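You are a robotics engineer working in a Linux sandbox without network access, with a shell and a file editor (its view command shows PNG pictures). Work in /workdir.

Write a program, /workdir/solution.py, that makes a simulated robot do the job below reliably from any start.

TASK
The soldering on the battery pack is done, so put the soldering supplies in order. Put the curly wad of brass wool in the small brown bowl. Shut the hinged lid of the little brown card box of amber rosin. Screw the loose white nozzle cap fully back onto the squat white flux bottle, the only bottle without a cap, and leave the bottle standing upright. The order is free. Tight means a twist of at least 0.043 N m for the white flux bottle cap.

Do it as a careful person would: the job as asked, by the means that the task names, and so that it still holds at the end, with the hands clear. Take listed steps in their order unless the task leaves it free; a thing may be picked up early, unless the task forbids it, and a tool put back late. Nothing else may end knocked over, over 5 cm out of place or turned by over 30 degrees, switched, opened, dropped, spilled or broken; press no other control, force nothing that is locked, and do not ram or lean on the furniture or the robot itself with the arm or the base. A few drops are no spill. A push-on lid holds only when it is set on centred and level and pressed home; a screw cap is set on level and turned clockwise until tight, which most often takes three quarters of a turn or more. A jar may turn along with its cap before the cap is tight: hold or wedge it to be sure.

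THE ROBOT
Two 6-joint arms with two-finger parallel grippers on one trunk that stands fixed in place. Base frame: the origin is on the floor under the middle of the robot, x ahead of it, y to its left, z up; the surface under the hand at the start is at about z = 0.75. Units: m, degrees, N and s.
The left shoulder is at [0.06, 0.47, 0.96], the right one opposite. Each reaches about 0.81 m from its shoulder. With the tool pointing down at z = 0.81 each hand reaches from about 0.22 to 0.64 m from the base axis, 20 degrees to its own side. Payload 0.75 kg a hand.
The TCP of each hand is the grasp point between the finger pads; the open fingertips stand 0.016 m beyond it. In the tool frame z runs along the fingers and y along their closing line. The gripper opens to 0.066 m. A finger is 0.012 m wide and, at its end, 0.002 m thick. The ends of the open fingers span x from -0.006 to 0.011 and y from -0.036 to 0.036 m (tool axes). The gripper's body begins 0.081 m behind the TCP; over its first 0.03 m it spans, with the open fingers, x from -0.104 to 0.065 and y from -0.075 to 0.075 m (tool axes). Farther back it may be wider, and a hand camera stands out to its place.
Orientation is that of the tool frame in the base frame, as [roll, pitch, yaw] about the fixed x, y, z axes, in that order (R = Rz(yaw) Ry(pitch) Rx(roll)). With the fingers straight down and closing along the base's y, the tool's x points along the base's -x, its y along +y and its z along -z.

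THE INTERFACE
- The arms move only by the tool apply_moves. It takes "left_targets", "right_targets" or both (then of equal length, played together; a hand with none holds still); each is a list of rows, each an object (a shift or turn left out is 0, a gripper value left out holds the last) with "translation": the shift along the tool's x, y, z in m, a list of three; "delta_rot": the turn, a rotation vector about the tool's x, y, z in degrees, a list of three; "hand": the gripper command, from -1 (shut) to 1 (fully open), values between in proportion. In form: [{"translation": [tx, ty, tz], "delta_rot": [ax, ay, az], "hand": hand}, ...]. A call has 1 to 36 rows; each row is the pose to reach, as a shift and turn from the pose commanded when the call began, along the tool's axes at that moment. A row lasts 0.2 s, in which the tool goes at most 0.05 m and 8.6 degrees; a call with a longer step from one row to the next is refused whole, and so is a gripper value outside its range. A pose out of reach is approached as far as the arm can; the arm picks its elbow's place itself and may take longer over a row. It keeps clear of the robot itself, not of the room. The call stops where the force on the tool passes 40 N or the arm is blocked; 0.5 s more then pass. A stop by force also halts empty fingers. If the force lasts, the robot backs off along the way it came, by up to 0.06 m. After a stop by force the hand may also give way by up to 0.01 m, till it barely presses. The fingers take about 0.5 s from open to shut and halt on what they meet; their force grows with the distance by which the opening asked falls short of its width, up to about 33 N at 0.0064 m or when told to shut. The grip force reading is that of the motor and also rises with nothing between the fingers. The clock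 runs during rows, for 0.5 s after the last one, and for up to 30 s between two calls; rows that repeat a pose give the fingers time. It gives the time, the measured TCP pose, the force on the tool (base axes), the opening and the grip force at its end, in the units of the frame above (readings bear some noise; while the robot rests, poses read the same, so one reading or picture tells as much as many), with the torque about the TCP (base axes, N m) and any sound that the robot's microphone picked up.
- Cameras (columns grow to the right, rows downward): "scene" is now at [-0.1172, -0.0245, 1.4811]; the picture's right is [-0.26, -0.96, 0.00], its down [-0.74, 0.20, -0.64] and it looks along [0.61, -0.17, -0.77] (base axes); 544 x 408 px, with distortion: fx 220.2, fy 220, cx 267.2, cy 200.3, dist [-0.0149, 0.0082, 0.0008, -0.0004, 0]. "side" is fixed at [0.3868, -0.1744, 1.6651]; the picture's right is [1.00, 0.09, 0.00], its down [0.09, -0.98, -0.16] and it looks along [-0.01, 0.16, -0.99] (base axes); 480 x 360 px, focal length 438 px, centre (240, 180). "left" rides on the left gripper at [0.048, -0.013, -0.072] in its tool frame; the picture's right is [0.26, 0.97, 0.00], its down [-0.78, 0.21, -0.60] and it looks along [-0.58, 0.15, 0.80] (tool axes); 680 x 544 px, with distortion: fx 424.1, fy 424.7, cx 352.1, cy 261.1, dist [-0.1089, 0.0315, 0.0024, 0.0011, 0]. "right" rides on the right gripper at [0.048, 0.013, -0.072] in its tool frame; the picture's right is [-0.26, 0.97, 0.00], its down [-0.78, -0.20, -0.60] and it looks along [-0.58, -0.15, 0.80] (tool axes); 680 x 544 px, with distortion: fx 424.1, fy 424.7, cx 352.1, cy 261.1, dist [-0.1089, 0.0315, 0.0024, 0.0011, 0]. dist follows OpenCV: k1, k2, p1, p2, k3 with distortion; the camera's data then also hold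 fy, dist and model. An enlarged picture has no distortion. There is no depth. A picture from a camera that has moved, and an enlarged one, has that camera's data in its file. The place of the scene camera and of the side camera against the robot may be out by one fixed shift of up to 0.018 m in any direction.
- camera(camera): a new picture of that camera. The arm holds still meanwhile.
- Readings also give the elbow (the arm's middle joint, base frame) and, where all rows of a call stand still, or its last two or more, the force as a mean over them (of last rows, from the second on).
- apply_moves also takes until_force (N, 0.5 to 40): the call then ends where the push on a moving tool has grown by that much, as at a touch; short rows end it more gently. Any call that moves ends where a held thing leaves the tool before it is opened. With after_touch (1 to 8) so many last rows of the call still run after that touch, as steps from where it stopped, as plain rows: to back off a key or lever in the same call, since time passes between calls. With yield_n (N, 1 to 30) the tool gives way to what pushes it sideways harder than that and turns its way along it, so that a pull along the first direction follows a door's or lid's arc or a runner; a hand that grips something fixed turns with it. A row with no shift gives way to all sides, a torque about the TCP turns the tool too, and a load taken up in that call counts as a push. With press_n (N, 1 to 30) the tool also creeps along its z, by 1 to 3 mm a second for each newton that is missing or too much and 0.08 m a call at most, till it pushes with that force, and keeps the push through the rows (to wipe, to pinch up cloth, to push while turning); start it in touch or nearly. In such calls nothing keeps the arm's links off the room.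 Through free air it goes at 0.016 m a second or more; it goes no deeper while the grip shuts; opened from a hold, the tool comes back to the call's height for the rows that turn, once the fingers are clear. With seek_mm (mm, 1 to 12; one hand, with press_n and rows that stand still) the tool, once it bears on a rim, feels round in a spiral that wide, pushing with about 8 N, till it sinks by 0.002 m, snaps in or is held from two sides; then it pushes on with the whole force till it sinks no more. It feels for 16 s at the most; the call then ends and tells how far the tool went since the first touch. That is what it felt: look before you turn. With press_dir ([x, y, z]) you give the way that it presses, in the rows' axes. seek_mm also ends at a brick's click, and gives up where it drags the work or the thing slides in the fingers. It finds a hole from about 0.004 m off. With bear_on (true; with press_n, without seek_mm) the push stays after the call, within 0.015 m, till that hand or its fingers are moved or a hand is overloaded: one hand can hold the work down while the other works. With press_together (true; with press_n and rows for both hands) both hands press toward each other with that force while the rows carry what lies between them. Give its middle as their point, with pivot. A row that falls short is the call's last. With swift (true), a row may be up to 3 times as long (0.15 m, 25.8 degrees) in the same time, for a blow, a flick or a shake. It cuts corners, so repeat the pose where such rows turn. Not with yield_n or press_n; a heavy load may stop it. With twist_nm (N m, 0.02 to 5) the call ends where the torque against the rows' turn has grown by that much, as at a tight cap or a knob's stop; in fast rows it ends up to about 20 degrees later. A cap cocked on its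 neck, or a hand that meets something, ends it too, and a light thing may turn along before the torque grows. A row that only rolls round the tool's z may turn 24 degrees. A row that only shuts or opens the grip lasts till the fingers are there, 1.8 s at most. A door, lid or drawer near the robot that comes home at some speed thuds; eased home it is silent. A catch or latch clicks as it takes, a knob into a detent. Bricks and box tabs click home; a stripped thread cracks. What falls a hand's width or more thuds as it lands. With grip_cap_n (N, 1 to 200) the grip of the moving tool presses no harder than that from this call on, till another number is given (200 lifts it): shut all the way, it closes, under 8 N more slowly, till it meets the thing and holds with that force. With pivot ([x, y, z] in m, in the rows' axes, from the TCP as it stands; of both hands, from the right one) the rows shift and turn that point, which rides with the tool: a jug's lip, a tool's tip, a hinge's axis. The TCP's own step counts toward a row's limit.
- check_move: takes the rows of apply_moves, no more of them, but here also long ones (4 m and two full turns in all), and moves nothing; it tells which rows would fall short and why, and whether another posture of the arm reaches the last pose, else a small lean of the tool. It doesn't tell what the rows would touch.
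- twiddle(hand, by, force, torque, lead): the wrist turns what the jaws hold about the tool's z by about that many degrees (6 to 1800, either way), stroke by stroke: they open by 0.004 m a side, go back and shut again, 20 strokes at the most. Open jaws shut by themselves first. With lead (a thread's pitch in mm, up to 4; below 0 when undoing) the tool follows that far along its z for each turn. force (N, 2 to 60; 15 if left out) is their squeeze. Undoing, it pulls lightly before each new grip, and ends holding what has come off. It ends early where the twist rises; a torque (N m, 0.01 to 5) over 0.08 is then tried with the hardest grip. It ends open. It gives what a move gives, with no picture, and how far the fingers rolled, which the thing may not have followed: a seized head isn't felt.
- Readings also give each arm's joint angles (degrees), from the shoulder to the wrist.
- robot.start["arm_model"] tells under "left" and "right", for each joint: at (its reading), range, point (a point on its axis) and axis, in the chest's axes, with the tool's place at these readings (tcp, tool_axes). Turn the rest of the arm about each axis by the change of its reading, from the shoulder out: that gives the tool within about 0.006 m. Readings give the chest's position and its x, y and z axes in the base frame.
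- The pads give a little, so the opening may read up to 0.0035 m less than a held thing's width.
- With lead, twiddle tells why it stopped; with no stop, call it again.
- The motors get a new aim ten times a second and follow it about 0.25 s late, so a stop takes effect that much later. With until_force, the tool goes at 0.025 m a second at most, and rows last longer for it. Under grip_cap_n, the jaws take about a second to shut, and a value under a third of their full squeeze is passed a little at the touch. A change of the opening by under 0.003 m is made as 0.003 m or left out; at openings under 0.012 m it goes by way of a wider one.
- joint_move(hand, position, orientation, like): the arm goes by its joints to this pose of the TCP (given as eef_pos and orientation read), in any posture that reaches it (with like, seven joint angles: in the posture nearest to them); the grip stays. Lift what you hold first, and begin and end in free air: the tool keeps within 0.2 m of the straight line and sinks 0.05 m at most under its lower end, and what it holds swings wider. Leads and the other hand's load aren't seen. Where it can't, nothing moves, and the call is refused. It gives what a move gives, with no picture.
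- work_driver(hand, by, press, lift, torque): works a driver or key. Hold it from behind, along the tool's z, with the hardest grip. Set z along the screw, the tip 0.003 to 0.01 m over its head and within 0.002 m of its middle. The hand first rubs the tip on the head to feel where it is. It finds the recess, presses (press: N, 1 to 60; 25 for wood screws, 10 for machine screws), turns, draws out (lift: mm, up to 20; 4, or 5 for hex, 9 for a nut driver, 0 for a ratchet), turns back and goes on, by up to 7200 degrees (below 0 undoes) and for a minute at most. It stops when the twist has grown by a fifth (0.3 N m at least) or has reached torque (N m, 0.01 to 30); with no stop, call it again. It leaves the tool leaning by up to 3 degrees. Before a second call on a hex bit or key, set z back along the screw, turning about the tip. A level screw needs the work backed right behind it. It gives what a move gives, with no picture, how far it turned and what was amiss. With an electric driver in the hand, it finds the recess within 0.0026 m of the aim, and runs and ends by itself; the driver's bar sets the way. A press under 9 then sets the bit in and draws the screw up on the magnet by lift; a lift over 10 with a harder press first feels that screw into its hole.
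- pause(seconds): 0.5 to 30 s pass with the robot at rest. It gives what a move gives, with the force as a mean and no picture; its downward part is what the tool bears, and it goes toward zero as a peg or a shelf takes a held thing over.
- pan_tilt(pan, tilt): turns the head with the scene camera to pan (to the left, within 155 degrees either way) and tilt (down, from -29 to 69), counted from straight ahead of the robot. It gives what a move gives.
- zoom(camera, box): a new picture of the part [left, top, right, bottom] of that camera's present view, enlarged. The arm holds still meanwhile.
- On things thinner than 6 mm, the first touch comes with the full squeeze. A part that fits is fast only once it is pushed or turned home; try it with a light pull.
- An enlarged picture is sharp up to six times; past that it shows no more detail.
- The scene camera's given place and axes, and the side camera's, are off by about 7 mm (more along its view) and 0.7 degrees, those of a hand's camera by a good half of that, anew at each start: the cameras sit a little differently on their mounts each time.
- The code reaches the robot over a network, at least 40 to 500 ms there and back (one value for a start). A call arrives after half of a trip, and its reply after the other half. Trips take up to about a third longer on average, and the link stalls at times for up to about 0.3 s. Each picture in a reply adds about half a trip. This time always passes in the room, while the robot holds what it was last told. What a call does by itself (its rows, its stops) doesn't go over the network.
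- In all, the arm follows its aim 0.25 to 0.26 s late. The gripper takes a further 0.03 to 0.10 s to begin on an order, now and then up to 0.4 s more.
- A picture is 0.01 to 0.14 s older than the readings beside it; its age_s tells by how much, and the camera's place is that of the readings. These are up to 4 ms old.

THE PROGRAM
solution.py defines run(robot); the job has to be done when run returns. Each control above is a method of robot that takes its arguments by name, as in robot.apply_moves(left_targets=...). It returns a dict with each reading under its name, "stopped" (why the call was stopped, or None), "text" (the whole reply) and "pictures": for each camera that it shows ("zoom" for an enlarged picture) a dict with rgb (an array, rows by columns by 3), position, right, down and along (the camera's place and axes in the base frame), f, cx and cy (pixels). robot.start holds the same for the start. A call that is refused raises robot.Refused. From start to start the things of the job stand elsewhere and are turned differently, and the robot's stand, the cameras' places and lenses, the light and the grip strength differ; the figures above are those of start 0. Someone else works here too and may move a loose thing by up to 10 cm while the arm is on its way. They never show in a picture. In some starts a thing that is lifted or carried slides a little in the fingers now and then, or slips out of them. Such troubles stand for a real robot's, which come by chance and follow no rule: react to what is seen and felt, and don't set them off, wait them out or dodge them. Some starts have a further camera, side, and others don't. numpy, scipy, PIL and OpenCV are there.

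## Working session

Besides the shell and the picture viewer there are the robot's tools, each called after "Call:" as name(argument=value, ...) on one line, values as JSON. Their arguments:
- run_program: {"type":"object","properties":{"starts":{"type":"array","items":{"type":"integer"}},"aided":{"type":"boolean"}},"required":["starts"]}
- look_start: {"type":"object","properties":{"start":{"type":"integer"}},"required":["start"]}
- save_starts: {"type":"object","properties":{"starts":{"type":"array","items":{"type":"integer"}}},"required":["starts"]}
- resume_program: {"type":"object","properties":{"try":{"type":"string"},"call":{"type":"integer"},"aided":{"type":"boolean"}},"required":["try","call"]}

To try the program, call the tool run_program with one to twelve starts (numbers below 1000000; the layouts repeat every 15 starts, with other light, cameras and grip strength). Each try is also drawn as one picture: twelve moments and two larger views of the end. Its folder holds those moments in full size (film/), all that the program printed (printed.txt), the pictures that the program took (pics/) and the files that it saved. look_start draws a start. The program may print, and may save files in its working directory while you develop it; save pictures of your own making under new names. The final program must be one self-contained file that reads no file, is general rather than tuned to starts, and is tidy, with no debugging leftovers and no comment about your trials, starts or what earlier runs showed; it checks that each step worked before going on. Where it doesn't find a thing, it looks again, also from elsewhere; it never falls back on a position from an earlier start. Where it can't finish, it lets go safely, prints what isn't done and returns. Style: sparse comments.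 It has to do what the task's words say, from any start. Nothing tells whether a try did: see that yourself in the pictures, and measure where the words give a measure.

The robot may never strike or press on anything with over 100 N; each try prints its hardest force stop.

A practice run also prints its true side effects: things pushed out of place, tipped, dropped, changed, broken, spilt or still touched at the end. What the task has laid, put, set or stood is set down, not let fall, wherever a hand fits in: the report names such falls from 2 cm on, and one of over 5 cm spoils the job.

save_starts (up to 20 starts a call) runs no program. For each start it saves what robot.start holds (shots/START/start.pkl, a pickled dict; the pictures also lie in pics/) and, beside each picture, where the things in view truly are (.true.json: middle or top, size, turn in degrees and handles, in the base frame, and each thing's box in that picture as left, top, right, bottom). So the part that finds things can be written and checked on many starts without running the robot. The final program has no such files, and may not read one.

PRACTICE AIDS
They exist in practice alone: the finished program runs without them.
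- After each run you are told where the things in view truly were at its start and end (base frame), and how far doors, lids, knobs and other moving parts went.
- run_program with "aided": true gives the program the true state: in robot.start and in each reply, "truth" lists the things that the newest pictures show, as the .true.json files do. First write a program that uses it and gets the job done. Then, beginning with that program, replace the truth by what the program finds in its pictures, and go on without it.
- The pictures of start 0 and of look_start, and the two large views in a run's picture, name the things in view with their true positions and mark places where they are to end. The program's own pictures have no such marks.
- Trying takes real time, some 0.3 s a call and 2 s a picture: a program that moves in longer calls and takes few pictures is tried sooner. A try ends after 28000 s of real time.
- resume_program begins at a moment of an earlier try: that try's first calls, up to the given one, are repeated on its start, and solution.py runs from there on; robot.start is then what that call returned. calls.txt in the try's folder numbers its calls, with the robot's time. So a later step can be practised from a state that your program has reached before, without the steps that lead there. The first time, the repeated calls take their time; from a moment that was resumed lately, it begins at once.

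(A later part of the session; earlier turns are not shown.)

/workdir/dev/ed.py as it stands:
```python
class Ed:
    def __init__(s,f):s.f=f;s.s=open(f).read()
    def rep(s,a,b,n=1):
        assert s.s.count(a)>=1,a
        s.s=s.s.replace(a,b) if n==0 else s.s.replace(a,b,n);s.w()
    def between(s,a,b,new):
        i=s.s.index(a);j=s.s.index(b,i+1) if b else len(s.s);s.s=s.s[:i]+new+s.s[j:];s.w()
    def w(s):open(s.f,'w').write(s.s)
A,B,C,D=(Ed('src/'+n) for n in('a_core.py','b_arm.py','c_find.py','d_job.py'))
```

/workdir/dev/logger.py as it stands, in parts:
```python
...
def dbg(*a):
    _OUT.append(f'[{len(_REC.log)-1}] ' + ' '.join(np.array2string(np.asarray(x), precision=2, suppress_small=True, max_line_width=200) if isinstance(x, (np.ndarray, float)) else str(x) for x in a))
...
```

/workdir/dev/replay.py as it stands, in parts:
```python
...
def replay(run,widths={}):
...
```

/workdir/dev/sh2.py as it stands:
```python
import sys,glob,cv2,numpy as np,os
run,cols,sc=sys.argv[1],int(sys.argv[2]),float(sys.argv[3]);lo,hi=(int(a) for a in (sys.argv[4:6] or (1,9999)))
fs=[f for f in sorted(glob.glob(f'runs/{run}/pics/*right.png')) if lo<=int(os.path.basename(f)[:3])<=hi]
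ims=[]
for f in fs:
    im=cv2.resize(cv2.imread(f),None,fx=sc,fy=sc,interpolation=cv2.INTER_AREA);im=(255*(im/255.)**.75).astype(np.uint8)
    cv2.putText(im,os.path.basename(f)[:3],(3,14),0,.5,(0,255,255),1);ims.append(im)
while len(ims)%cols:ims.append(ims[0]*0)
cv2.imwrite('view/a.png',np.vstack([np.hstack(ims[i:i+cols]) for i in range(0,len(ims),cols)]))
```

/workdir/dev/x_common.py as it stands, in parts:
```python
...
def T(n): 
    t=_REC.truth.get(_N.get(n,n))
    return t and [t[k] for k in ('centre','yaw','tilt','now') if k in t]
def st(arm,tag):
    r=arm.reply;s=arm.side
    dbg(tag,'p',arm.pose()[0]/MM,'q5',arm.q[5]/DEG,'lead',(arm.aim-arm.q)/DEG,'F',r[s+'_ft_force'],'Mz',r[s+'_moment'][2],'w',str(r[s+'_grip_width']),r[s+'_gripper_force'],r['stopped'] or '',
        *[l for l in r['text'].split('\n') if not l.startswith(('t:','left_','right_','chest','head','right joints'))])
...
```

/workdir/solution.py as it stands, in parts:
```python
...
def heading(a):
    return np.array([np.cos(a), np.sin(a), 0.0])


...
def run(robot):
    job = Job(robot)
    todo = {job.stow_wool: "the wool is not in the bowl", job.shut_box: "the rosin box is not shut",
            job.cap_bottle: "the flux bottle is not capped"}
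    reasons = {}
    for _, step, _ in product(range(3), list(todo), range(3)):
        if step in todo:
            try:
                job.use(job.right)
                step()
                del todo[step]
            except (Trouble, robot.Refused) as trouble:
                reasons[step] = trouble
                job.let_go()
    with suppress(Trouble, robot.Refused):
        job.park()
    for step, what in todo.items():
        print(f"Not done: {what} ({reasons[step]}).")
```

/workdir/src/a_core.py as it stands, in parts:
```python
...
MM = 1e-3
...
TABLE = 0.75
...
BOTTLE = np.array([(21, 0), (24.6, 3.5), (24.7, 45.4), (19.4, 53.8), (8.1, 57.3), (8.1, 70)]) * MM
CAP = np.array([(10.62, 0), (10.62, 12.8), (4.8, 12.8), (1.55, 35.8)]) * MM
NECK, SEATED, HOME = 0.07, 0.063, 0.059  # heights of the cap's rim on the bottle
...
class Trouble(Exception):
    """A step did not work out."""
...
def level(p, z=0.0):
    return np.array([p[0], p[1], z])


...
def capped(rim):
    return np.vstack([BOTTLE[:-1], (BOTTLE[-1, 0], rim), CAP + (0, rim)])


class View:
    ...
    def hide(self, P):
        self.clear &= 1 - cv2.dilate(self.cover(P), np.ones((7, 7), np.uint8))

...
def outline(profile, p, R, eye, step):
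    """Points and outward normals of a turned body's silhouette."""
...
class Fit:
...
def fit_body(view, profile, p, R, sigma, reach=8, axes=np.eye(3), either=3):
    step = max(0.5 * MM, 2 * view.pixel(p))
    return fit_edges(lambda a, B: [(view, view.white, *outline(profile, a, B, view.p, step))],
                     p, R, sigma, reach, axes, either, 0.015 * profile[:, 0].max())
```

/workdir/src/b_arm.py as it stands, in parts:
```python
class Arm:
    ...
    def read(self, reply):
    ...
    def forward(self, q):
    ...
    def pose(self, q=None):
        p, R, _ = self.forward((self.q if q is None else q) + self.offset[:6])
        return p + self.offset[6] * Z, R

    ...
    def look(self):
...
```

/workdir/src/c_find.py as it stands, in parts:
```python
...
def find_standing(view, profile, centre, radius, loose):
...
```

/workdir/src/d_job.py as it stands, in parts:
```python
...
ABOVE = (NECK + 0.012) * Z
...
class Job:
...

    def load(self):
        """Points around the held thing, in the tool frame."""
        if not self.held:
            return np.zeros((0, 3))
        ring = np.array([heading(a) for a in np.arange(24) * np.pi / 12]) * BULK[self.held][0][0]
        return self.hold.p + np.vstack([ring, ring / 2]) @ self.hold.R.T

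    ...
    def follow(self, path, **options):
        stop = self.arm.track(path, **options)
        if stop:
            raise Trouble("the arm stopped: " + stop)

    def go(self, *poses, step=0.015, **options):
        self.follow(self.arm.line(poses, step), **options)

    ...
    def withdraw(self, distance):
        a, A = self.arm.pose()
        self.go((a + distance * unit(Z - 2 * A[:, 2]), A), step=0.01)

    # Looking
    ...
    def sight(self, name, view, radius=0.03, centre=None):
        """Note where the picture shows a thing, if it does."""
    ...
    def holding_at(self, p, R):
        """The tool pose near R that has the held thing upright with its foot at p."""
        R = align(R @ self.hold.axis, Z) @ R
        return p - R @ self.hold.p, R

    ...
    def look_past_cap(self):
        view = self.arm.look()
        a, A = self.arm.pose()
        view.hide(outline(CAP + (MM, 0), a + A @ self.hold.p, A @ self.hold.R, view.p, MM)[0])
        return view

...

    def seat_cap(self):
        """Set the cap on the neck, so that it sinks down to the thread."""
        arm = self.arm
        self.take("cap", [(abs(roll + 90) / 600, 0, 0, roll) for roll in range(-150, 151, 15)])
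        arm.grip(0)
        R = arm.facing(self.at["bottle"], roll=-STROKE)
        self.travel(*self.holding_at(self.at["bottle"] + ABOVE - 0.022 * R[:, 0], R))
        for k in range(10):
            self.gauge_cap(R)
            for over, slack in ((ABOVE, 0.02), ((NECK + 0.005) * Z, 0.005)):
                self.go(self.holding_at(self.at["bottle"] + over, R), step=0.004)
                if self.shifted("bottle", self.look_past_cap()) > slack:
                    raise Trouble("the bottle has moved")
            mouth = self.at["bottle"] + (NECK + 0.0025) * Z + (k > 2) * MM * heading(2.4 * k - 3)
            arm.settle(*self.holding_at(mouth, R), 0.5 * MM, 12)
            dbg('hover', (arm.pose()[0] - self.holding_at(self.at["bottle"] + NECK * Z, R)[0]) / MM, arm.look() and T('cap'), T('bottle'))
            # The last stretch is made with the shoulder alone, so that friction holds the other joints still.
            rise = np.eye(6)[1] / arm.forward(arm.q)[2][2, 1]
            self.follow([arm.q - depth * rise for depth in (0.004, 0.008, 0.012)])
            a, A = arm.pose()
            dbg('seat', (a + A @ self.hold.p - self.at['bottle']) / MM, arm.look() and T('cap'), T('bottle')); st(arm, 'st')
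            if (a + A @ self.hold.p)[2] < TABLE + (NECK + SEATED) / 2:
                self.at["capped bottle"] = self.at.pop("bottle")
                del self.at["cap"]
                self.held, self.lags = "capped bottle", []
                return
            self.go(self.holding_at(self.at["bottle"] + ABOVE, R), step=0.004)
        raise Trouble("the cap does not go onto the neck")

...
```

View /workdir/view/a.png

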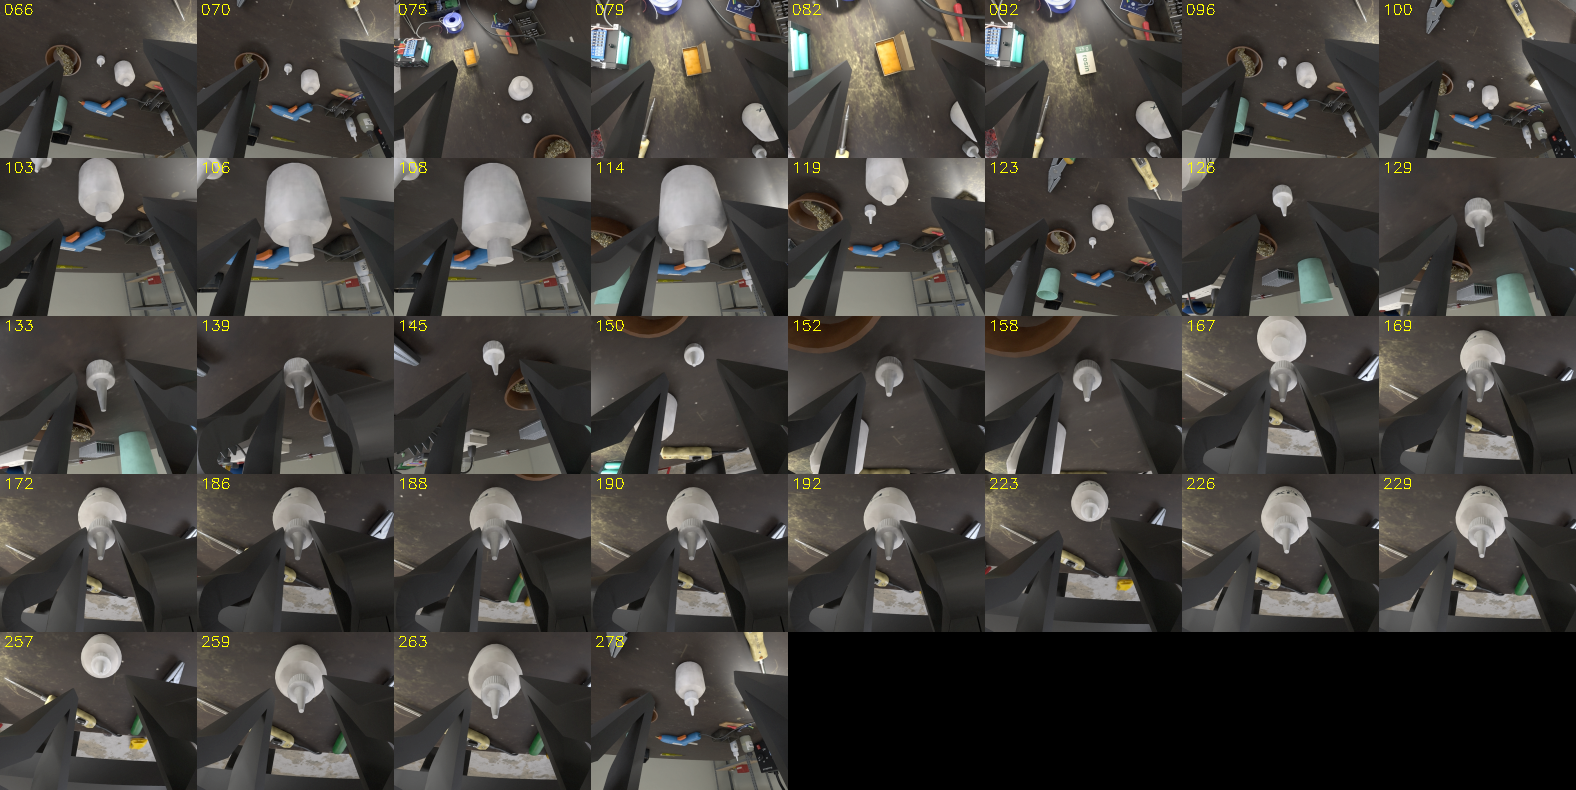

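```bash
cd /workdir; python3 dev/sh2.py 052_start274 4 0.58 165 225; sed -n 125,200p runs/052_start274/calls.txt | tr '\n' ';'; for n in 167 169 172 186 188 190 192; do python3 -c "
import json;d=json.load(open('runs/052_start274/pics/${n}_right.json'));print($n,{k:d[k] for k in d if k in('position','along')})"; done
```

```text
125 222.3 s apply_moves;126 223.3 s apply_moves;127 224.4 s apply_moves;128 225.5 s apply_moves;129 225.8 s camera;130 227.1 s apply_moves;131 229.2 s apply_moves;132 230.3 s apply_moves;133 231.3 s apply_moves;134 233.3 s apply_moves;135 236.2 s apply_moves;136 237.3 s apply_moves;137 237.6 s camera;138 240.1 s apply_moves;139 240.4 s camera;140 242.2 s apply_moves;141 242.6 s camera;142 243.9 s apply_moves;143 245.1 s apply_moves;144 246.2 s apply_moves;145 247.2 s apply_moves;146 248.3 s apply_moves;147 249.3 s apply_moves;148 250.4 s apply_moves;149 251.5 s apply_moves;150 252.6 s apply_moves;151 254.0 s apply_moves;152 255.7 s apply_moves;153 257.1 s apply_moves;154 257.5 s camera;155 260.2 s apply_moves;156 260.5 s camera;157 264.8 s apply_moves;158 265.2 s camera;159 266.5 s apply_moves;160 266.9 s camera;161 268.2 s apply_moves;162 269.3 s apply_moves;163 270.4 s apply_moves;164 271.8 s apply_moves;165 273.4 s apply_moves;166 274.9 s apply_moves;167 276.3 s apply_moves;168 277.8 s apply_moves;169 279.3 s apply_moves;170 280.7 s apply_moves;171 282.2 s apply_moves;172 283.6 s apply_moves;173 285.1 s apply_moves;174 286.8 s apply_moves;175 288.2 s apply_moves;176 289.7 s apply_moves;177 291.2 s apply_moves;178 292.7 s apply_moves;179 294.2 s apply_moves;180 295.6 s apply_moves;181 296.7 s apply_moves;182 297.9 s apply_moves;183 299.8 s apply_moves;184 301.1 s apply_moves;185 306.1 s apply_moves;186 311.2 s apply_moves;187 313.1 s apply_moves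;188 313.5 s camera;189 316.1 s apply_moves;190 316.4 s camera;191 317.8 s apply_moves;192 319.0 s apply_moves;193 319.4 s camera;194 320.8 s apply_moves;195 322.9 s apply_moves;196 324.3 s apply_moves;197 325.8 s apply_moves;198 327.2 s apply_moves;199 328.7 s apply_moves;200 330.2 s apply_moves;167 {'position': [0.4787, -0.1377, 0.9278], 'along': [-0.599, 0.0306, -0.8002]}
169 {'position': [0.4989, -0.1307, 0.9287], 'along': [-0.5982, 0.0259, -0.8009]}
172 {'position': [0.4964, -0.1326, 0.9194], 'along': [-0.5961, 0.0266, -0.8024]}
186 {'position': [0.4755, -0.1403, 0.9278], 'along': [-0.596, 0.0264, -0.8026]}
188 {'position': [0.5346, -0.1762, 0.9275], 'along': [-0.5962, 0.0273, -0.8024]}
190 {'position': [0.4964, -0.1315, 0.9263], 'along': [-0.6051, 0.022, -0.7959]}
192 {'position': [0.4941, -0.1332, 0.9293], 'along': [-0.6048, 0.0157, -0.7963]}
```

View /workdir/view/a.png

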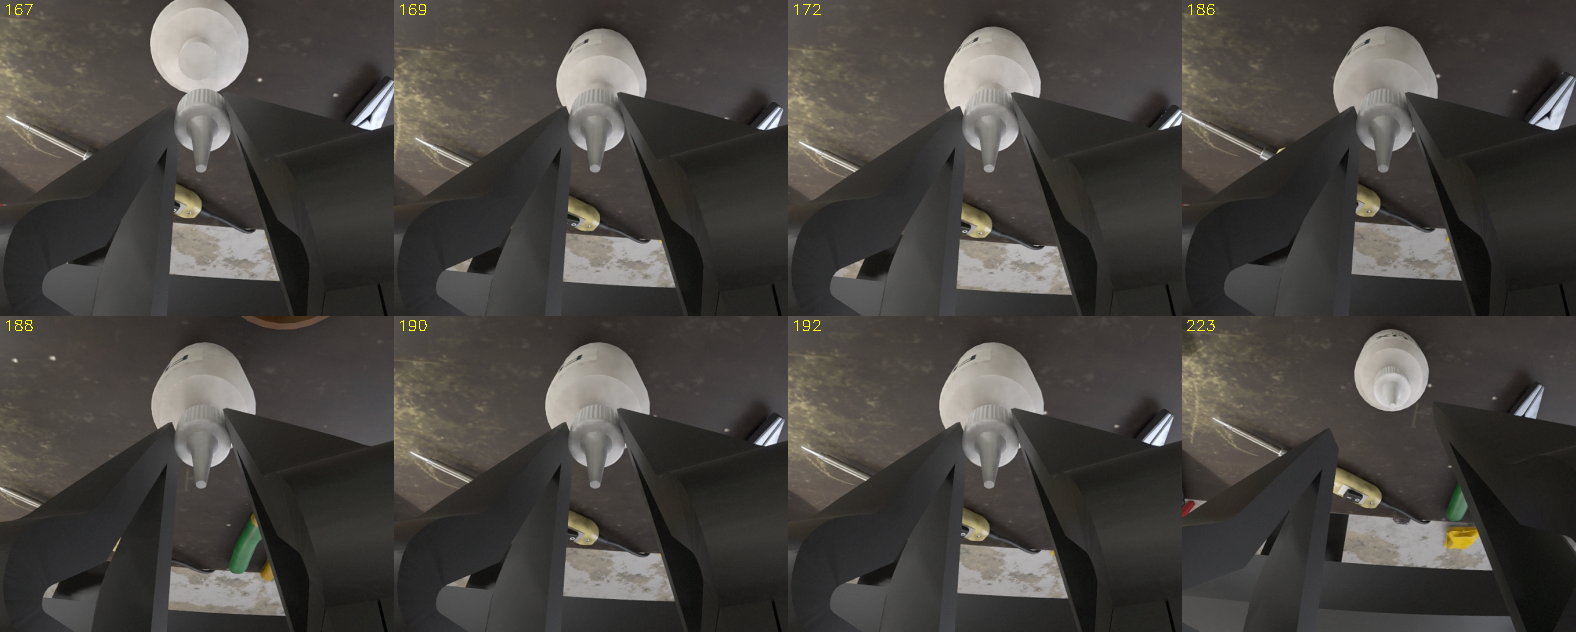

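```bash
cd /workdir; cat dev/replay.py; grep -h "\] seat" runs/*/dbg.txt | awk '{print $0}' | sed 's/.*seat \[\([^]]*\)\].*/\1/' | awk '{printf "%.1f\n",$3-750}' | sort -n | tr '\n' ' '
```

```text
# rebuild calibrated views of an unaided run (needs shots/START/start.pkl)
exec(open('dev/lib.py').read())
import json,os
T=lambda n:None
def replay(run,widths={}):
    class Rb:start=pickle.load(open(f'shots/{run.split("start")[1]}/start.pkl','rb'))
    job=Job(Rb);arm=job.arm=job.right;nom=Arm(Rb,'right')
    v=View(Rb.start['pictures']['right']);p,R=arm.read_pose(Rb.start);eye,axes=(v.p-p)@R,R.T@v.R
    fs=sorted(glob.glob(f'runs/{run}/pics/*right.png'))[1:]
    def load(f):
        pic=json.load(open(f[:-3]+'json'));pic['rgb']=cv2.imread(f)[...,::-1];v=View(pic);v.bgr=cv2.imread(f);return v
    shots=[(load(f),w) for f,w in zip(fs,(.036,JAW))]
    for v,_ in shots:v.p,v.R=eye,axes
    model=lambda a,B:[(v,-v.white,*finger_edges(w,a,B,eye)) for v,w in shots]
    fit=fit_edges(model,np.zeros(3),np.eye(3),[5*MM]*3+[.1*DEG]*3,60);fit=fit_edges(model,fit.p,fit.R,[5*MM]*3+[.5*DEG]*3,12)
    arm.mount=((eye-fit.p)@fit.R,fit.R.T@axes);print('mount',fit.score)
    for f in fs[2:]:
        n=int(os.path.basename(f).split('_')[0]);v=load(f)
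        R=v.R@axes.T;arm.q=nom.posture(v.p-R@eye,R);v.p,v.R=arm.mount
        for h in finger_hulls(widths.get(n,JAW)):v.hide(h)
        arm.place(v);yield n,v,job
-750.0 -750.0 -750.0 -750.0 -750.0 -750.0 -750.0 -750.0 -750.0 -750.0 -750.0 -750.0 -750.0 -750.0 -750.0 -750.0 -750.0 -689.6 -688.7 -687.2 -687.2 -687.1 -687.1 -687.0 -686.9 -686.9 -686.9 -686.9 -686.9 -686.9 -686.8 -686.8 -686.8 -686.8 -686.7 -686.7 -686.7 -686.7 -686.7 -686.7 -686.7 -686.7 -686.7 -686.6 -686.6 -686.6 -686.5 -686.5 -686.5 -686.5 -686.5 -686.4 -686.4 -686.4 -686.4 -686.4 -686.4 -686.4 -686.3 -686.3 -686.3 -686.3 -686.3 -686.3 -686.2 -686.2 -686.2 -686.2 -686.2 -686.2 -686.2 -686.2 -686.1 -686.1 -686.1 -686.0 -686.0 -686.0 -685.9 -685.8 -685.8 -685.7 -685.6 -685.5 -685.0 -684.5 -684.3 -681.1 -681.0 -680.9 -680.9 -680.8 -680.7 -680.6 -680.5 -680.5 -680.4 -680.4 -680.4 -680.3 -680.3 -680.2 -680.2 -680.2 -680.1 -680.1 -680.1 -680.0 -679.9 -679.8 -679.7 -679.6 -679.6 -678.2 
```

Call:
save_starts(starts=[274])

```text
shots/274: start.pkl, pics/000_scene.true.json, pics/000_right.true.json, pics/000_left.true.json, pics/000_side.true.json
```

```bash
cd /workdir; grep "\] seat" runs/*/dbg.txt | grep -E "\] seat \[[^]]* (64\.[3-9]|6[5-8]\.|69\.[0-2])[0-9 ]*\]" | cut -c1-260
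```

```text
runs/016_start0/dbg.txt:[108] seat [ 0.94  0.79 65.49] [[0.449, -0.133, 0.831], -31.0, 0] [[0.449, -0.133, 0.785], 106.0, 0]
runs/018_start4/dbg.txt:[145] seat [ 1.71  1.21 69.07] [[0.448, -0.123, 0.837], 121.0, 3] [[0.446, -0.124, 0.785], 160.0, 0]
runs/019_start1/dbg.txt:[173] seat [-2.09 -0.99 64.46] [[0.438, -0.128, 0.831], -26.0, 1] [[0.437, -0.129, 0.785], 143.0, 1]
runs/019_start6/dbg.txt:[191] seat [ 0.67 -0.75 69.18] [[0.469, -0.152, 0.838], 0.0, 1] [[0.468, -0.152, 0.785], 103.0, 0]
runs/019_start6/dbg.txt:[209] seat [ 1.06  1.63 68.94] [[0.47, -0.15, 0.838], 0.0, 0] [[0.468, -0.152, 0.785], 103.0, 0]
runs/020_start9/dbg.txt:[151] seat [-0.94 -0.7  65.68] [[0.455, -0.137, 0.831], 47.0, 0] [[0.455, -0.137, 0.785], -141.0, 0]
runs/028_start139/dbg.txt:[142] seat [-1.52 -0.92 64.35] [[0.448, -0.124, 0.831], -57.0, 1] [[0.447, -0.124, 0.785], 159.0, 1]
runs/030_start147/dbg.txt:[148] seat [-0.72 -0.58 65.04] [[0.45, -0.127, 0.831], -6.0, 0] [[0.45, -0.127, 0.785], -4.0, 0]
runs/030_start153/dbg.txt:[156] seat [ 1.11  1.13 69.11] [[0.443, -0.121, 0.837], -14.0, 2] [[0.441, -0.122, 0.785], 145.0, 0]
runs/032_start204/dbg.txt:[147] seat [ 0.74  0.45 68.98] [[0.459, -0.139, 0.838], 28.0, 0] [[0.458, -0.14, 0.785], -52.0, 0]
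```

```bash
cd /workdir; cat > /tmp/r.py <<'E'
exec(open('dev/replay.py').read())
W={n:.02 for n in(167,169,172,186,188,190,192)}
for n,v,job in replay('052_start274',W):
    arm=job.arm
    if n in(22,28):
        print(n,job.sight('bottle',v,.08,np.array([.543,-.048,TABLE])),job.at.get('bottle'))
    if n in (119,123):print(n,job.sight('bottle',v,.08,np.array([.424,-.141,TABLE])),job.at.get('bottle'))
    if n in W:
        a,A=arm.pose()
        hold=Fit(np.array([1,0,19.5])*MM,np.diag([1.,-1,-1]))
        fits=[fit_body(v,CAP,a+A@hold.p-slid*MM*Z,A@hold.R,np.r_[0.2*MM,0.05*MM,0.2*MM,0.003,0.008,0.001]*reach,reach,A,either) for slid,(reach,either) in product((0,3,7,12),((5,5),(12,12),(25,3)))]
        print(n,[(round(f.score,2),*np.round((f.p-a)@A/MM,1)[[0,2]].tolist()) for f in sorted(fits,key=lambda f:-f.score)[:5]])
        c=max(fits,key=lambda f:f.score)
        v.hide(outline(CAP+(MM,0),c.p,c.R,v.p,MM)[0])
        fs=[fit_body(v,BOTTLE,p,np.eye(3),[.01]*3+[.02,.02,.01],r) for r in(8,20) for p in [job.at['bottle']]+[c.p-h*Z for h in(.063,.068,.075)]]
        b=max(fs,key=lambda f:f.score);print('   bottle',round(b.score,2),b.p/MM,'cap on bottle',(c.p-b.p)@b.R/MM,'tcp',(a-b.p)/MM)
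    if n in(223,226,229,257,259,263,278):
        f=find_standing(v,capped(HOME),job.at['bottle'],.04,4)
        print(n,f.p/MM,[(int(round(rim/MM)),round(float(fit_body(v,capped(rim),f.p,np.eye(3),[.003]*3+[.02]*3).support),2)) for rim in np.arange(.058,.069,MM)])
E
python3 /tmp/r.py | sed 's/np.float64//g'
```

```text
mount 1.0
22 True [ 0.54 -0.05  0.75]
28 True [ 0.54 -0.05  0.75]
119 True [ 0.44 -0.13  0.75]
123 True [ 0.44 -0.13  0.75]
167 [((0.98), -0.4, 21.2), ((0.98), -0.4, 21.2), ((0.98), -0.4, 21.2), ((0.98), -0.4, 21.3), ((0.98), -0.4, 21.2)]
   bottle 1.0 [ 440.14 -132.    750.3 ] cap on bottle [-17.43  -5.31  82.24] tcp [-15.78  -4.4  103.78]
169 [((0.88), -0.5, 21.3), ((0.88), -0.5, 21.4), ((0.87), -0.5, 21.4), ((0.86), -0.5, 21.4), ((0.85), -0.5, 21.4)]
   bottle 1.0 [ 440.11 -131.56  750.47] cap on bottle [ 2.87  1.98 83.16] tcp [  4.38   1.99 104.43]
172 [((0.78), -0.6, 21.5), ((0.78), -0.6, 21.6), ((0.78), -0.6, 21.6), ((0.77), -0.6, 21.6), ((0.41), 0.7, 23.3)]
   bottle 1.0 [ 440.23 -131.44  750.51] cap on bottle [ 0.42  0.07 73.53] tcp [ 1.88  0.08 94.98]
186 [((0.79), -0.4, 21.3), ((0.78), -0.4, 21.2), ((0.78), -0.4, 21.3), ((0.77), -0.4, 21.2), ((0.77), -0.4, 21.3)]
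   bottle 1.0 [ 421.35 -139.09  769.14] cap on bottle [-0.28 -0.23 63.53] tcp [ 0.16 -0.31 84.83]
188 [((0.86), -0.4, 21.2), ((0.86), -0.4, 21.3), ((0.85), -0.4, 21.3), ((0.85), -0.4, 21.3), ((0.85), -0.4, 21.3)]
   bottle 1.0 [ 479.56 -173.93  768.76] cap on bottle [-0.22 -0.21 63.58] tcp [ 0.72 -0.43 84.78]
190 [((0.84), -0.4, 21.2), ((0.82), -0.4, 21.3), ((0.82), -0.4, 21.2), ((0.82), -0.4, 21.2), ((0.82), -0.4, 21.3)]
   bottle 1.0 [ 440.33 -131.17  768.16] cap on bottle [-0.23 -0.24 63.66] tcp [ 1.09  0.35 84.82]
192 [((0.86), -0.4, 21.2), ((0.84), -0.4, 21.2), ((0.84), -0.4, 21.2), ((0.84), -0.4, 21.3), ((0.84), -0.4, 21.2)]
   bottle 1.0 [ 438.17 -133.66  771.16] cap on bottle [-0.22 -0.23 63.65] tcp [ 1.06  0.55 84.82]
223 [ 429.6  -140.96  750.46] [(58, 1.0), (59, 1.0), (60, 1.0), (61, 1.0), (62, 1.0), (63, 1.0), (64, 1.0), (65, 1.0), (66, 0.99), (67, 0.98), (68, 0.95), (69, 0.93)]
226 [ 430.21 -140.95  750.32] [(58, 0.74), (59, 0.86), (60, 0.94), (61, 0.94), (62, 0.94), (63, 0.82), (64, 0.74), (65, 0.7), (66, 0.73), (67, 0.73), (68, 0.71), (69, 0.71)]
229 [ 430.48 -140.83  750.48] [(58, 0.74), (59, 0.86), (60, 0.94), (61, 0.94), (62, 0.93), (63, 0.77), (64, 0.71), (65, 0.75), (66, 0.72), (67, 0.71), (68, 0.7), (69, 0.7)]
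257 [ 424.67 -141.71  749.91] [(58, 1.0), (59, 1.0), (60, 1.0), (61, 1.0), (62, 1.0), (63, 1.0), (64, 1.0), (65, 1.0), (66, 0.99), (67, 0.98), (68, 0.96), (69, 0.94)]
259 [ 425.05 -141.83  750.49] [(58, 0.93), (59, 0.93), (60, 0.93), (61, 0.79), (62, 0.75), (63, 0.73), (64, 0.73), (65, 0.72), (66, 0.72), (67, 0.71), (68, 0.71), (69, 0.7)]
263 [ 424.86 -141.77  750.31] [(58, 0.94), (59, 0.94), (60, 0.94), (61, 0.76), (62, 0.73), (63, 0.72), (64, 0.72), (65, 0.71), (66, 0.71), (67, 0.71), (68, 0.69), (69, 0.69)]
278 [ 417.01 -143.55  749.19] [(58, 0.95), (59, 1.0), (60, 1.0), (61, 0.9), (62, 0.8), (63, 0.77), (64, 0.76), (65, 0.76), (66, 0.75), (67, 0.75), (68, 0.75), (69, 0.73)]
```

```bash
cd /workdir; python3 - <<'E'
import subprocess,cv2,numpy as np
o=[]
for s in(275,276,280,283):
    subprocess.run(f'python3 dev/sh2.py 052_start{s} 14 0.19 30 400',shell=True);im=cv2.imread('view/a.png');im[-3:]=(0,0,255);o.append(im)
cv2.imwrite('view/a.png',np.vstack(o))
E
```

```text
(no output)
```

View /workdir/view/a.png

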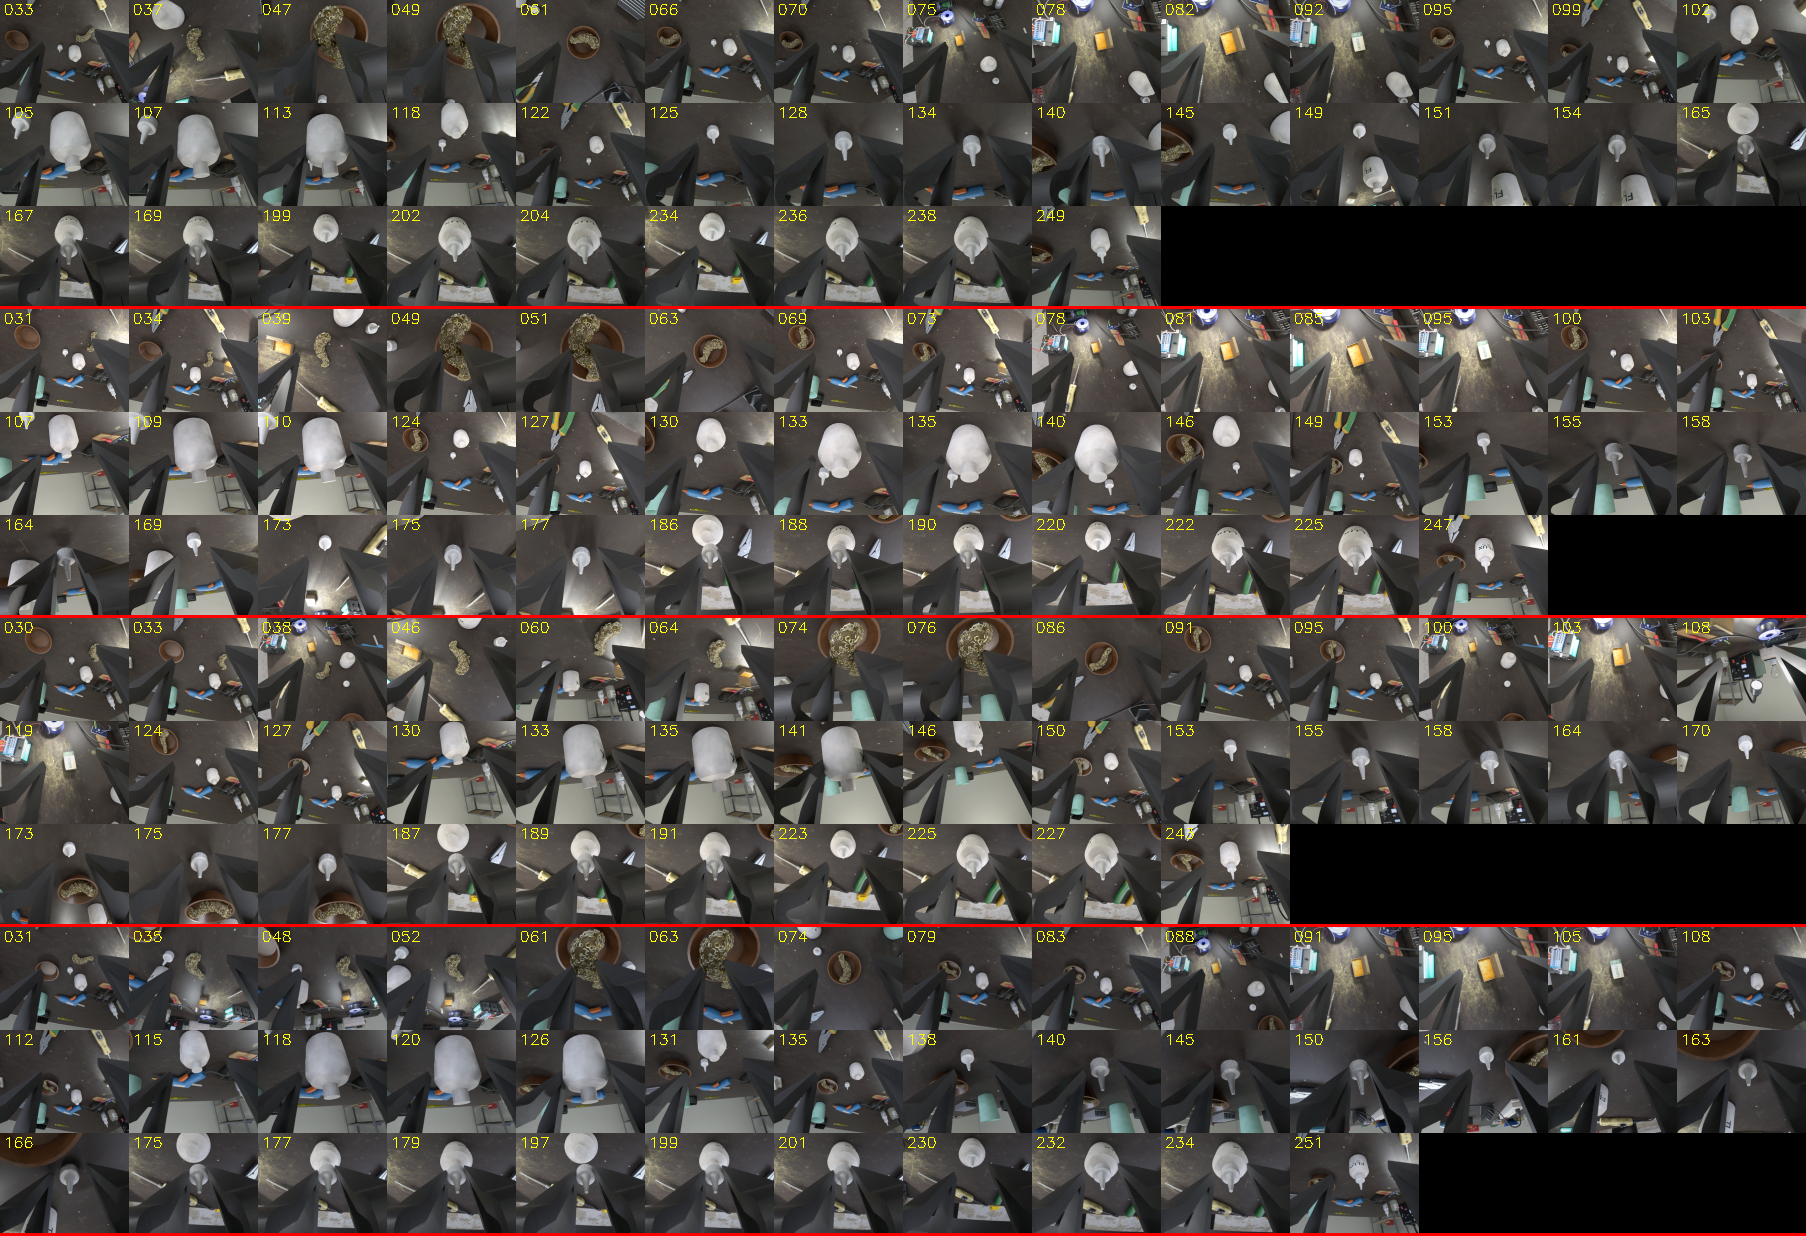

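```bash
cd /workdir; grep -n camera runs/052_start276/calls.txt | sed -n 19,24p; sed -n 80,106p runs/052_start276/calls.txt | tr '\n' ';'; python3 dev/sh2.py 052_start276 3 0.7 103 127
```

```text
83:83 138.2 s camera
86:86 142.4 s camera
88:88 144.9 s camera
89:89 145.3 s camera
101:101 162.9 s camera
104:104 167.1 s camera
80 134.0 s camera;81 135.5 s apply_moves;82 138.1 s apply_moves;83 138.2 s camera;84 139.3 s apply_moves;85 142.3 s apply_moves;86 142.4 s camera;87 144.8 s apply_moves;88 144.9 s camera;89 145.3 s camera;90 146.4 s apply_moves;91 148.2 s apply_moves;92 149.6 s apply_moves;93 153.7 s apply_moves;94 154.9 s apply_moves;95 155.7 s apply_moves;96 156.7 s apply_moves;97 158.3 s apply_moves;98 159.1 s apply_moves;99 160.0 s joint_move;100 162.8 s apply_moves;101 162.9 s camera;102 164.2 s apply_moves;103 167.0 s apply_moves;104 167.1 s camera;105 168.1 s apply_moves;106 170.9 s apply_moves;
```

View /workdir/view/a.png

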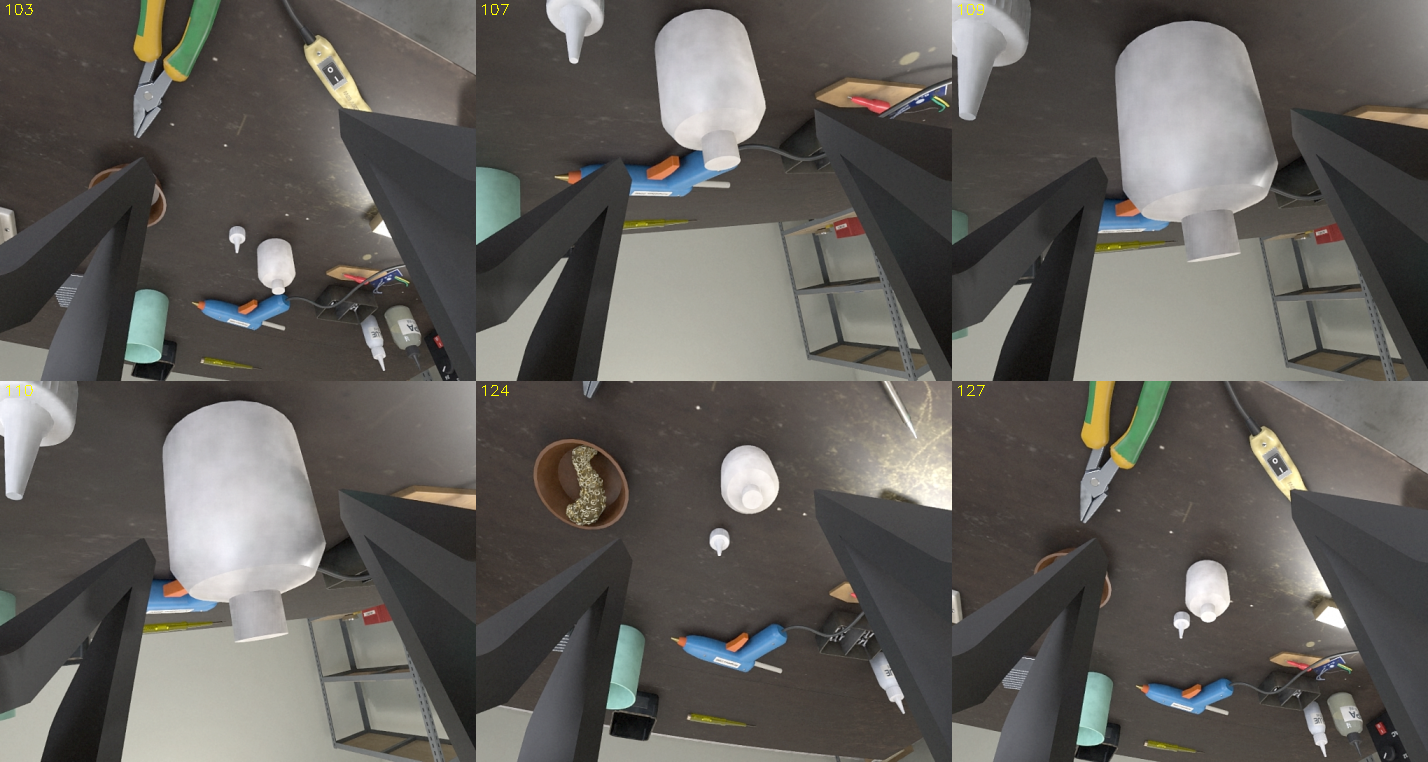

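```bash
cd /workdir; python3 - <<'E'
exec(open('dev/ed.py').read())
D.between("""            # The last stretch is made""","""        raise Trouble("the cap does not go onto the neck")""","""            if self.sink_cap(R):
                self.at["capped bottle"] = self.at.pop("bottle")
                del self.at["cap"]
                self.held, self.lags = "capped bottle", []
                return
""")
D.rep('''    def seat_cap(self):
''','''    def sink_cap(self, R):
        """Lower the cap onto the neck and tell whether it caught; if not, it ends lifted again."""
        arm, foot = self.arm, self.at["bottle"]
        # This stretch is made with the shoulder alone, so that friction holds the other joints still.
        rise = np.eye(6)[1] / arm.forward(arm.q)[2][2, 1]
        self.follow([arm.q - depth * rise for depth in (0.004, 0.008, 0.012)])
        dbg('seat', (self.held_at() - foot) / MM, arm.look() and T('cap'), T('bottle')); st(arm, 'st')
        if self.held_at()[2] < TABLE + (NECK + SEATED) / 2:
            return True
        self.go(self.holding_at(foot + ABOVE, R), step=0.004)
        view = self.look_past_cap()
        bottle = max((fit_body(view, BOTTLE, p, np.eye(3), [0.005] * 3 + [0.02] * 3)
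                      for p in (foot, self.held_at() - SEATED * Z)), key=lambda f: f.score)
        came_along = bottle.score > 0.7 and bottle.p[2] > TABLE + 0.009
        dbg('lifted', bottle.score, bottle.p / MM, T('bottle'))
        if came_along:
            self.go(self.holding_at(foot + (SEATED - 2 * MM) * Z, R), step=0.004)
        return came_along

    def seat_cap(self):
''')
D.rep('''    def load(self):
''','''    def held_at(self):
        a, A = self.arm.pose()
        return a + A @ self.hold.p

    def load(self):
''')
D.rep('''        a, A = self.arm.pose()
        p = a + A @ self.hold.p
        aside''','''        p, A = self.held_at(), self.arm.pose()[1]
        aside''')
D.rep('''        a, A = self.arm.pose()
        self.at[self.held] = level(a + A @ self.hold.p, TABLE)''','''        self.at[self.held] = level(self.held_at(), TABLE)''')
D.rep('''        view = self.arm.look()
        a, A = self.arm.pose()
        view.hide(outline(CAP + (MM, 0), a + A @ self.hold.p, A @ self.hold.R, view.p, MM)[0])''','''        view = self.arm.look()
        view.hide(outline(CAP + (MM, 0), self.held_at(), self.arm.pose()[1] @ self.hold.R, view.p, MM)[0])''')
E
cat dev/x_common.py; cat dev/f8.py; cat dev/build.sh; grep -n "def seat_cap" -A25 src/d_job.py
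```

```text
_N={'bottle':'white flux bottle','cap':'white flux bottle cap','wool':'brass wool wad','bowl':'brown scrap bowl','box':'rosin box','lid':'rosin box lid'}
def T(n): 
    t=_REC.truth.get(_N.get(n,n))
    return t and [t[k] for k in ('centre','yaw','tilt','now') if k in t]
def st(arm,tag):
    r=arm.reply;s=arm.side
    dbg(tag,'p',arm.pose()[0]/MM,'q5',arm.q[5]/DEG,'lead',(arm.aim-arm.q)/DEG,'F',r[s+'_ft_force'],'Mz',r[s+'_moment'][2],'w',str(r[s+'_grip_width']),r[s+'_gripper_force'],r['stopped'] or '',
        *[l for l in r['text'].split('\n') if not l.startswith(('t:','left_','right_','chest','head','right joints'))])
def save(job):
    _pickle.dump(({k:v for k,v in job.arm.__dict__.items() if k not in('robot','reply')},{k:(v.__dict__ if isinstance(v,Fit) else v) for k,v in job.__dict__.items() if k not in('robot','arm')}),open(f'state{len(_REC.log)-1}.pkl','wb'));dbg('saved')
def restore(robot):
    import base64
    a,j=_pickle.loads(base64.b64decode(_STATE));job=Job.__new__(Job);job.arm=Arm.__new__(Arm);job.arm.__dict__.update(a);job.robot=job.arm.robot=robot
    job.__dict__.update({k:(Fit(**v) if isinstance(v,dict) and 'support' in v else v) for k,v in j.items()});job.arm.read(robot.start if 'right_eef_pos' in robot.start else robot.pause(seconds=.5));return job
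def ss(arm):
    r=arm.reply
    dbg(int(arm.q[5]/DEG),arm.pose()[0]/MM,'ld',(arm.aim-arm.q)[[1,2,5]]/DEG,'Fz',r['right_ft_force'][2],'Mz',r['right_moment'][2],T('cap'),T('bottle'),*[l for l in r['text'].split('\n') if not l.startswith(('t:','left_','right_','chest','head','right joints'))])


def run(robot):
    job = Job(robot)
    job.use(job.right)
    job.survey("box", "wool", "bowl")
    goal = job.at['cap'] + (0.103, 0.058, 0)
    dbg('INJECT', goal / MM, job.right.reach(goal) / MM)
    for _ in range(3):
        try:
            job.take('bottle', [(abs(t - 70) / 5 + abs(abs(s) - 12) / 10, t, s, 0) for t in (66, 70, 74) for s in range(-24, 25, 4)], 'neck')
            job.carry_low(goal + 0.012 * Z)
            job.put(goal); break
        except Trouble as t:
            print('inject', t); job.let_go(); job.survey()
    job.arm.look(); print('put out at', T('bottle'))
    for _ in range(4):
        dbg('STEP cap_bottle')
        try:
            job.use(job.right); job.survey(); job.bring_near('bottle'); break
        except (Trouble, robot.Refused) as trouble:
            print('TROUBLE', trouble); dbg('TROUBLE', trouble); job.let_go()
    job.park()
#!/bin/bash
# usage: build.sh parts...   (dev build with logger)
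cat "$@" dev/logger.py > solution.py && python3 -m py_compile solution.py
615:    def seat_cap(self):
616-        """Set the cap on the neck, so that it sinks down to the thread."""
617-        arm = self.arm
618-        self.take("cap", [(abs(roll + 90) / 600, 0, 0, roll) for roll in range(-150, 151, 15)])
619-        arm.grip(0)
620-        R = arm.facing(self.at["bottle"], roll=-STROKE)
621-        self.travel(*self.holding_at(self.at["bottle"] + ABOVE - 0.022 * R[:, 0], R))
622-        for k in range(10):
623-            self.gauge_cap(R)
624-            for over, slack in ((ABOVE, 0.02), ((NECK + 0.005) * Z, 0.005)):
625-                self.go(self.holding_at(self.at["bottle"] + over, R), step=0.004)
626-                if self.shifted("bottle", self.look_past_cap()) > slack:
627-                    raise Trouble("the bottle has moved")
628-            mouth = self.at["bottle"] + (NECK + 0.0025) * Z + (k > 2) * MM * heading(2.4 * k - 3)
629-            arm.settle(*self.holding_at(mouth, R), 0.5 * MM, 12)
630-            dbg('hover', (arm.pose()[0] - self.holding_at(self.at["bottle"] + NECK * Z, R)[0]) / MM, arm.look() and T('cap'), T('bottle'))
631-            if self.sink_cap(R):
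632-                self.at["capped bottle"] = self.at.pop("bottle")
633-                del self.at["cap"]
634-                self.held, self.lags = "capped bottle", []
635-                return
636-        raise Trouble("the cap does not go onto the neck")
637-
638-    def screw_cap(self):
639-        """Turn the cap clockwise for one stroke, wedging the bottle on the bench; tell whether it is tight."""
640-        arm, base = self.arm, self.arm.q
```

```bash
cd /workdir; dev/build.sh src/*.py dev/x_common.py; python3 - <<'E'
s=open('solution.py').read()
for a,b in (("if self.held_at()[2] < TABLE + (NECK + SEATED) / 2:","if False:"),
 ("+ (k > 2) * MM * heading(2.4 * k - 3)","+ (k > 2) * MM * heading(2.4 * k - 3) + (k == 0) * 0.003 * Y"),
 ("""todo = {job.stow_wool: "the wool is not in the bowl", job.shut_box: "the rosin box is not shut",""","todo = {")):
    assert a in s;s=s.replace(a,b)
open('solution.py','w').write(s)
E
```

```text
(no output)
```

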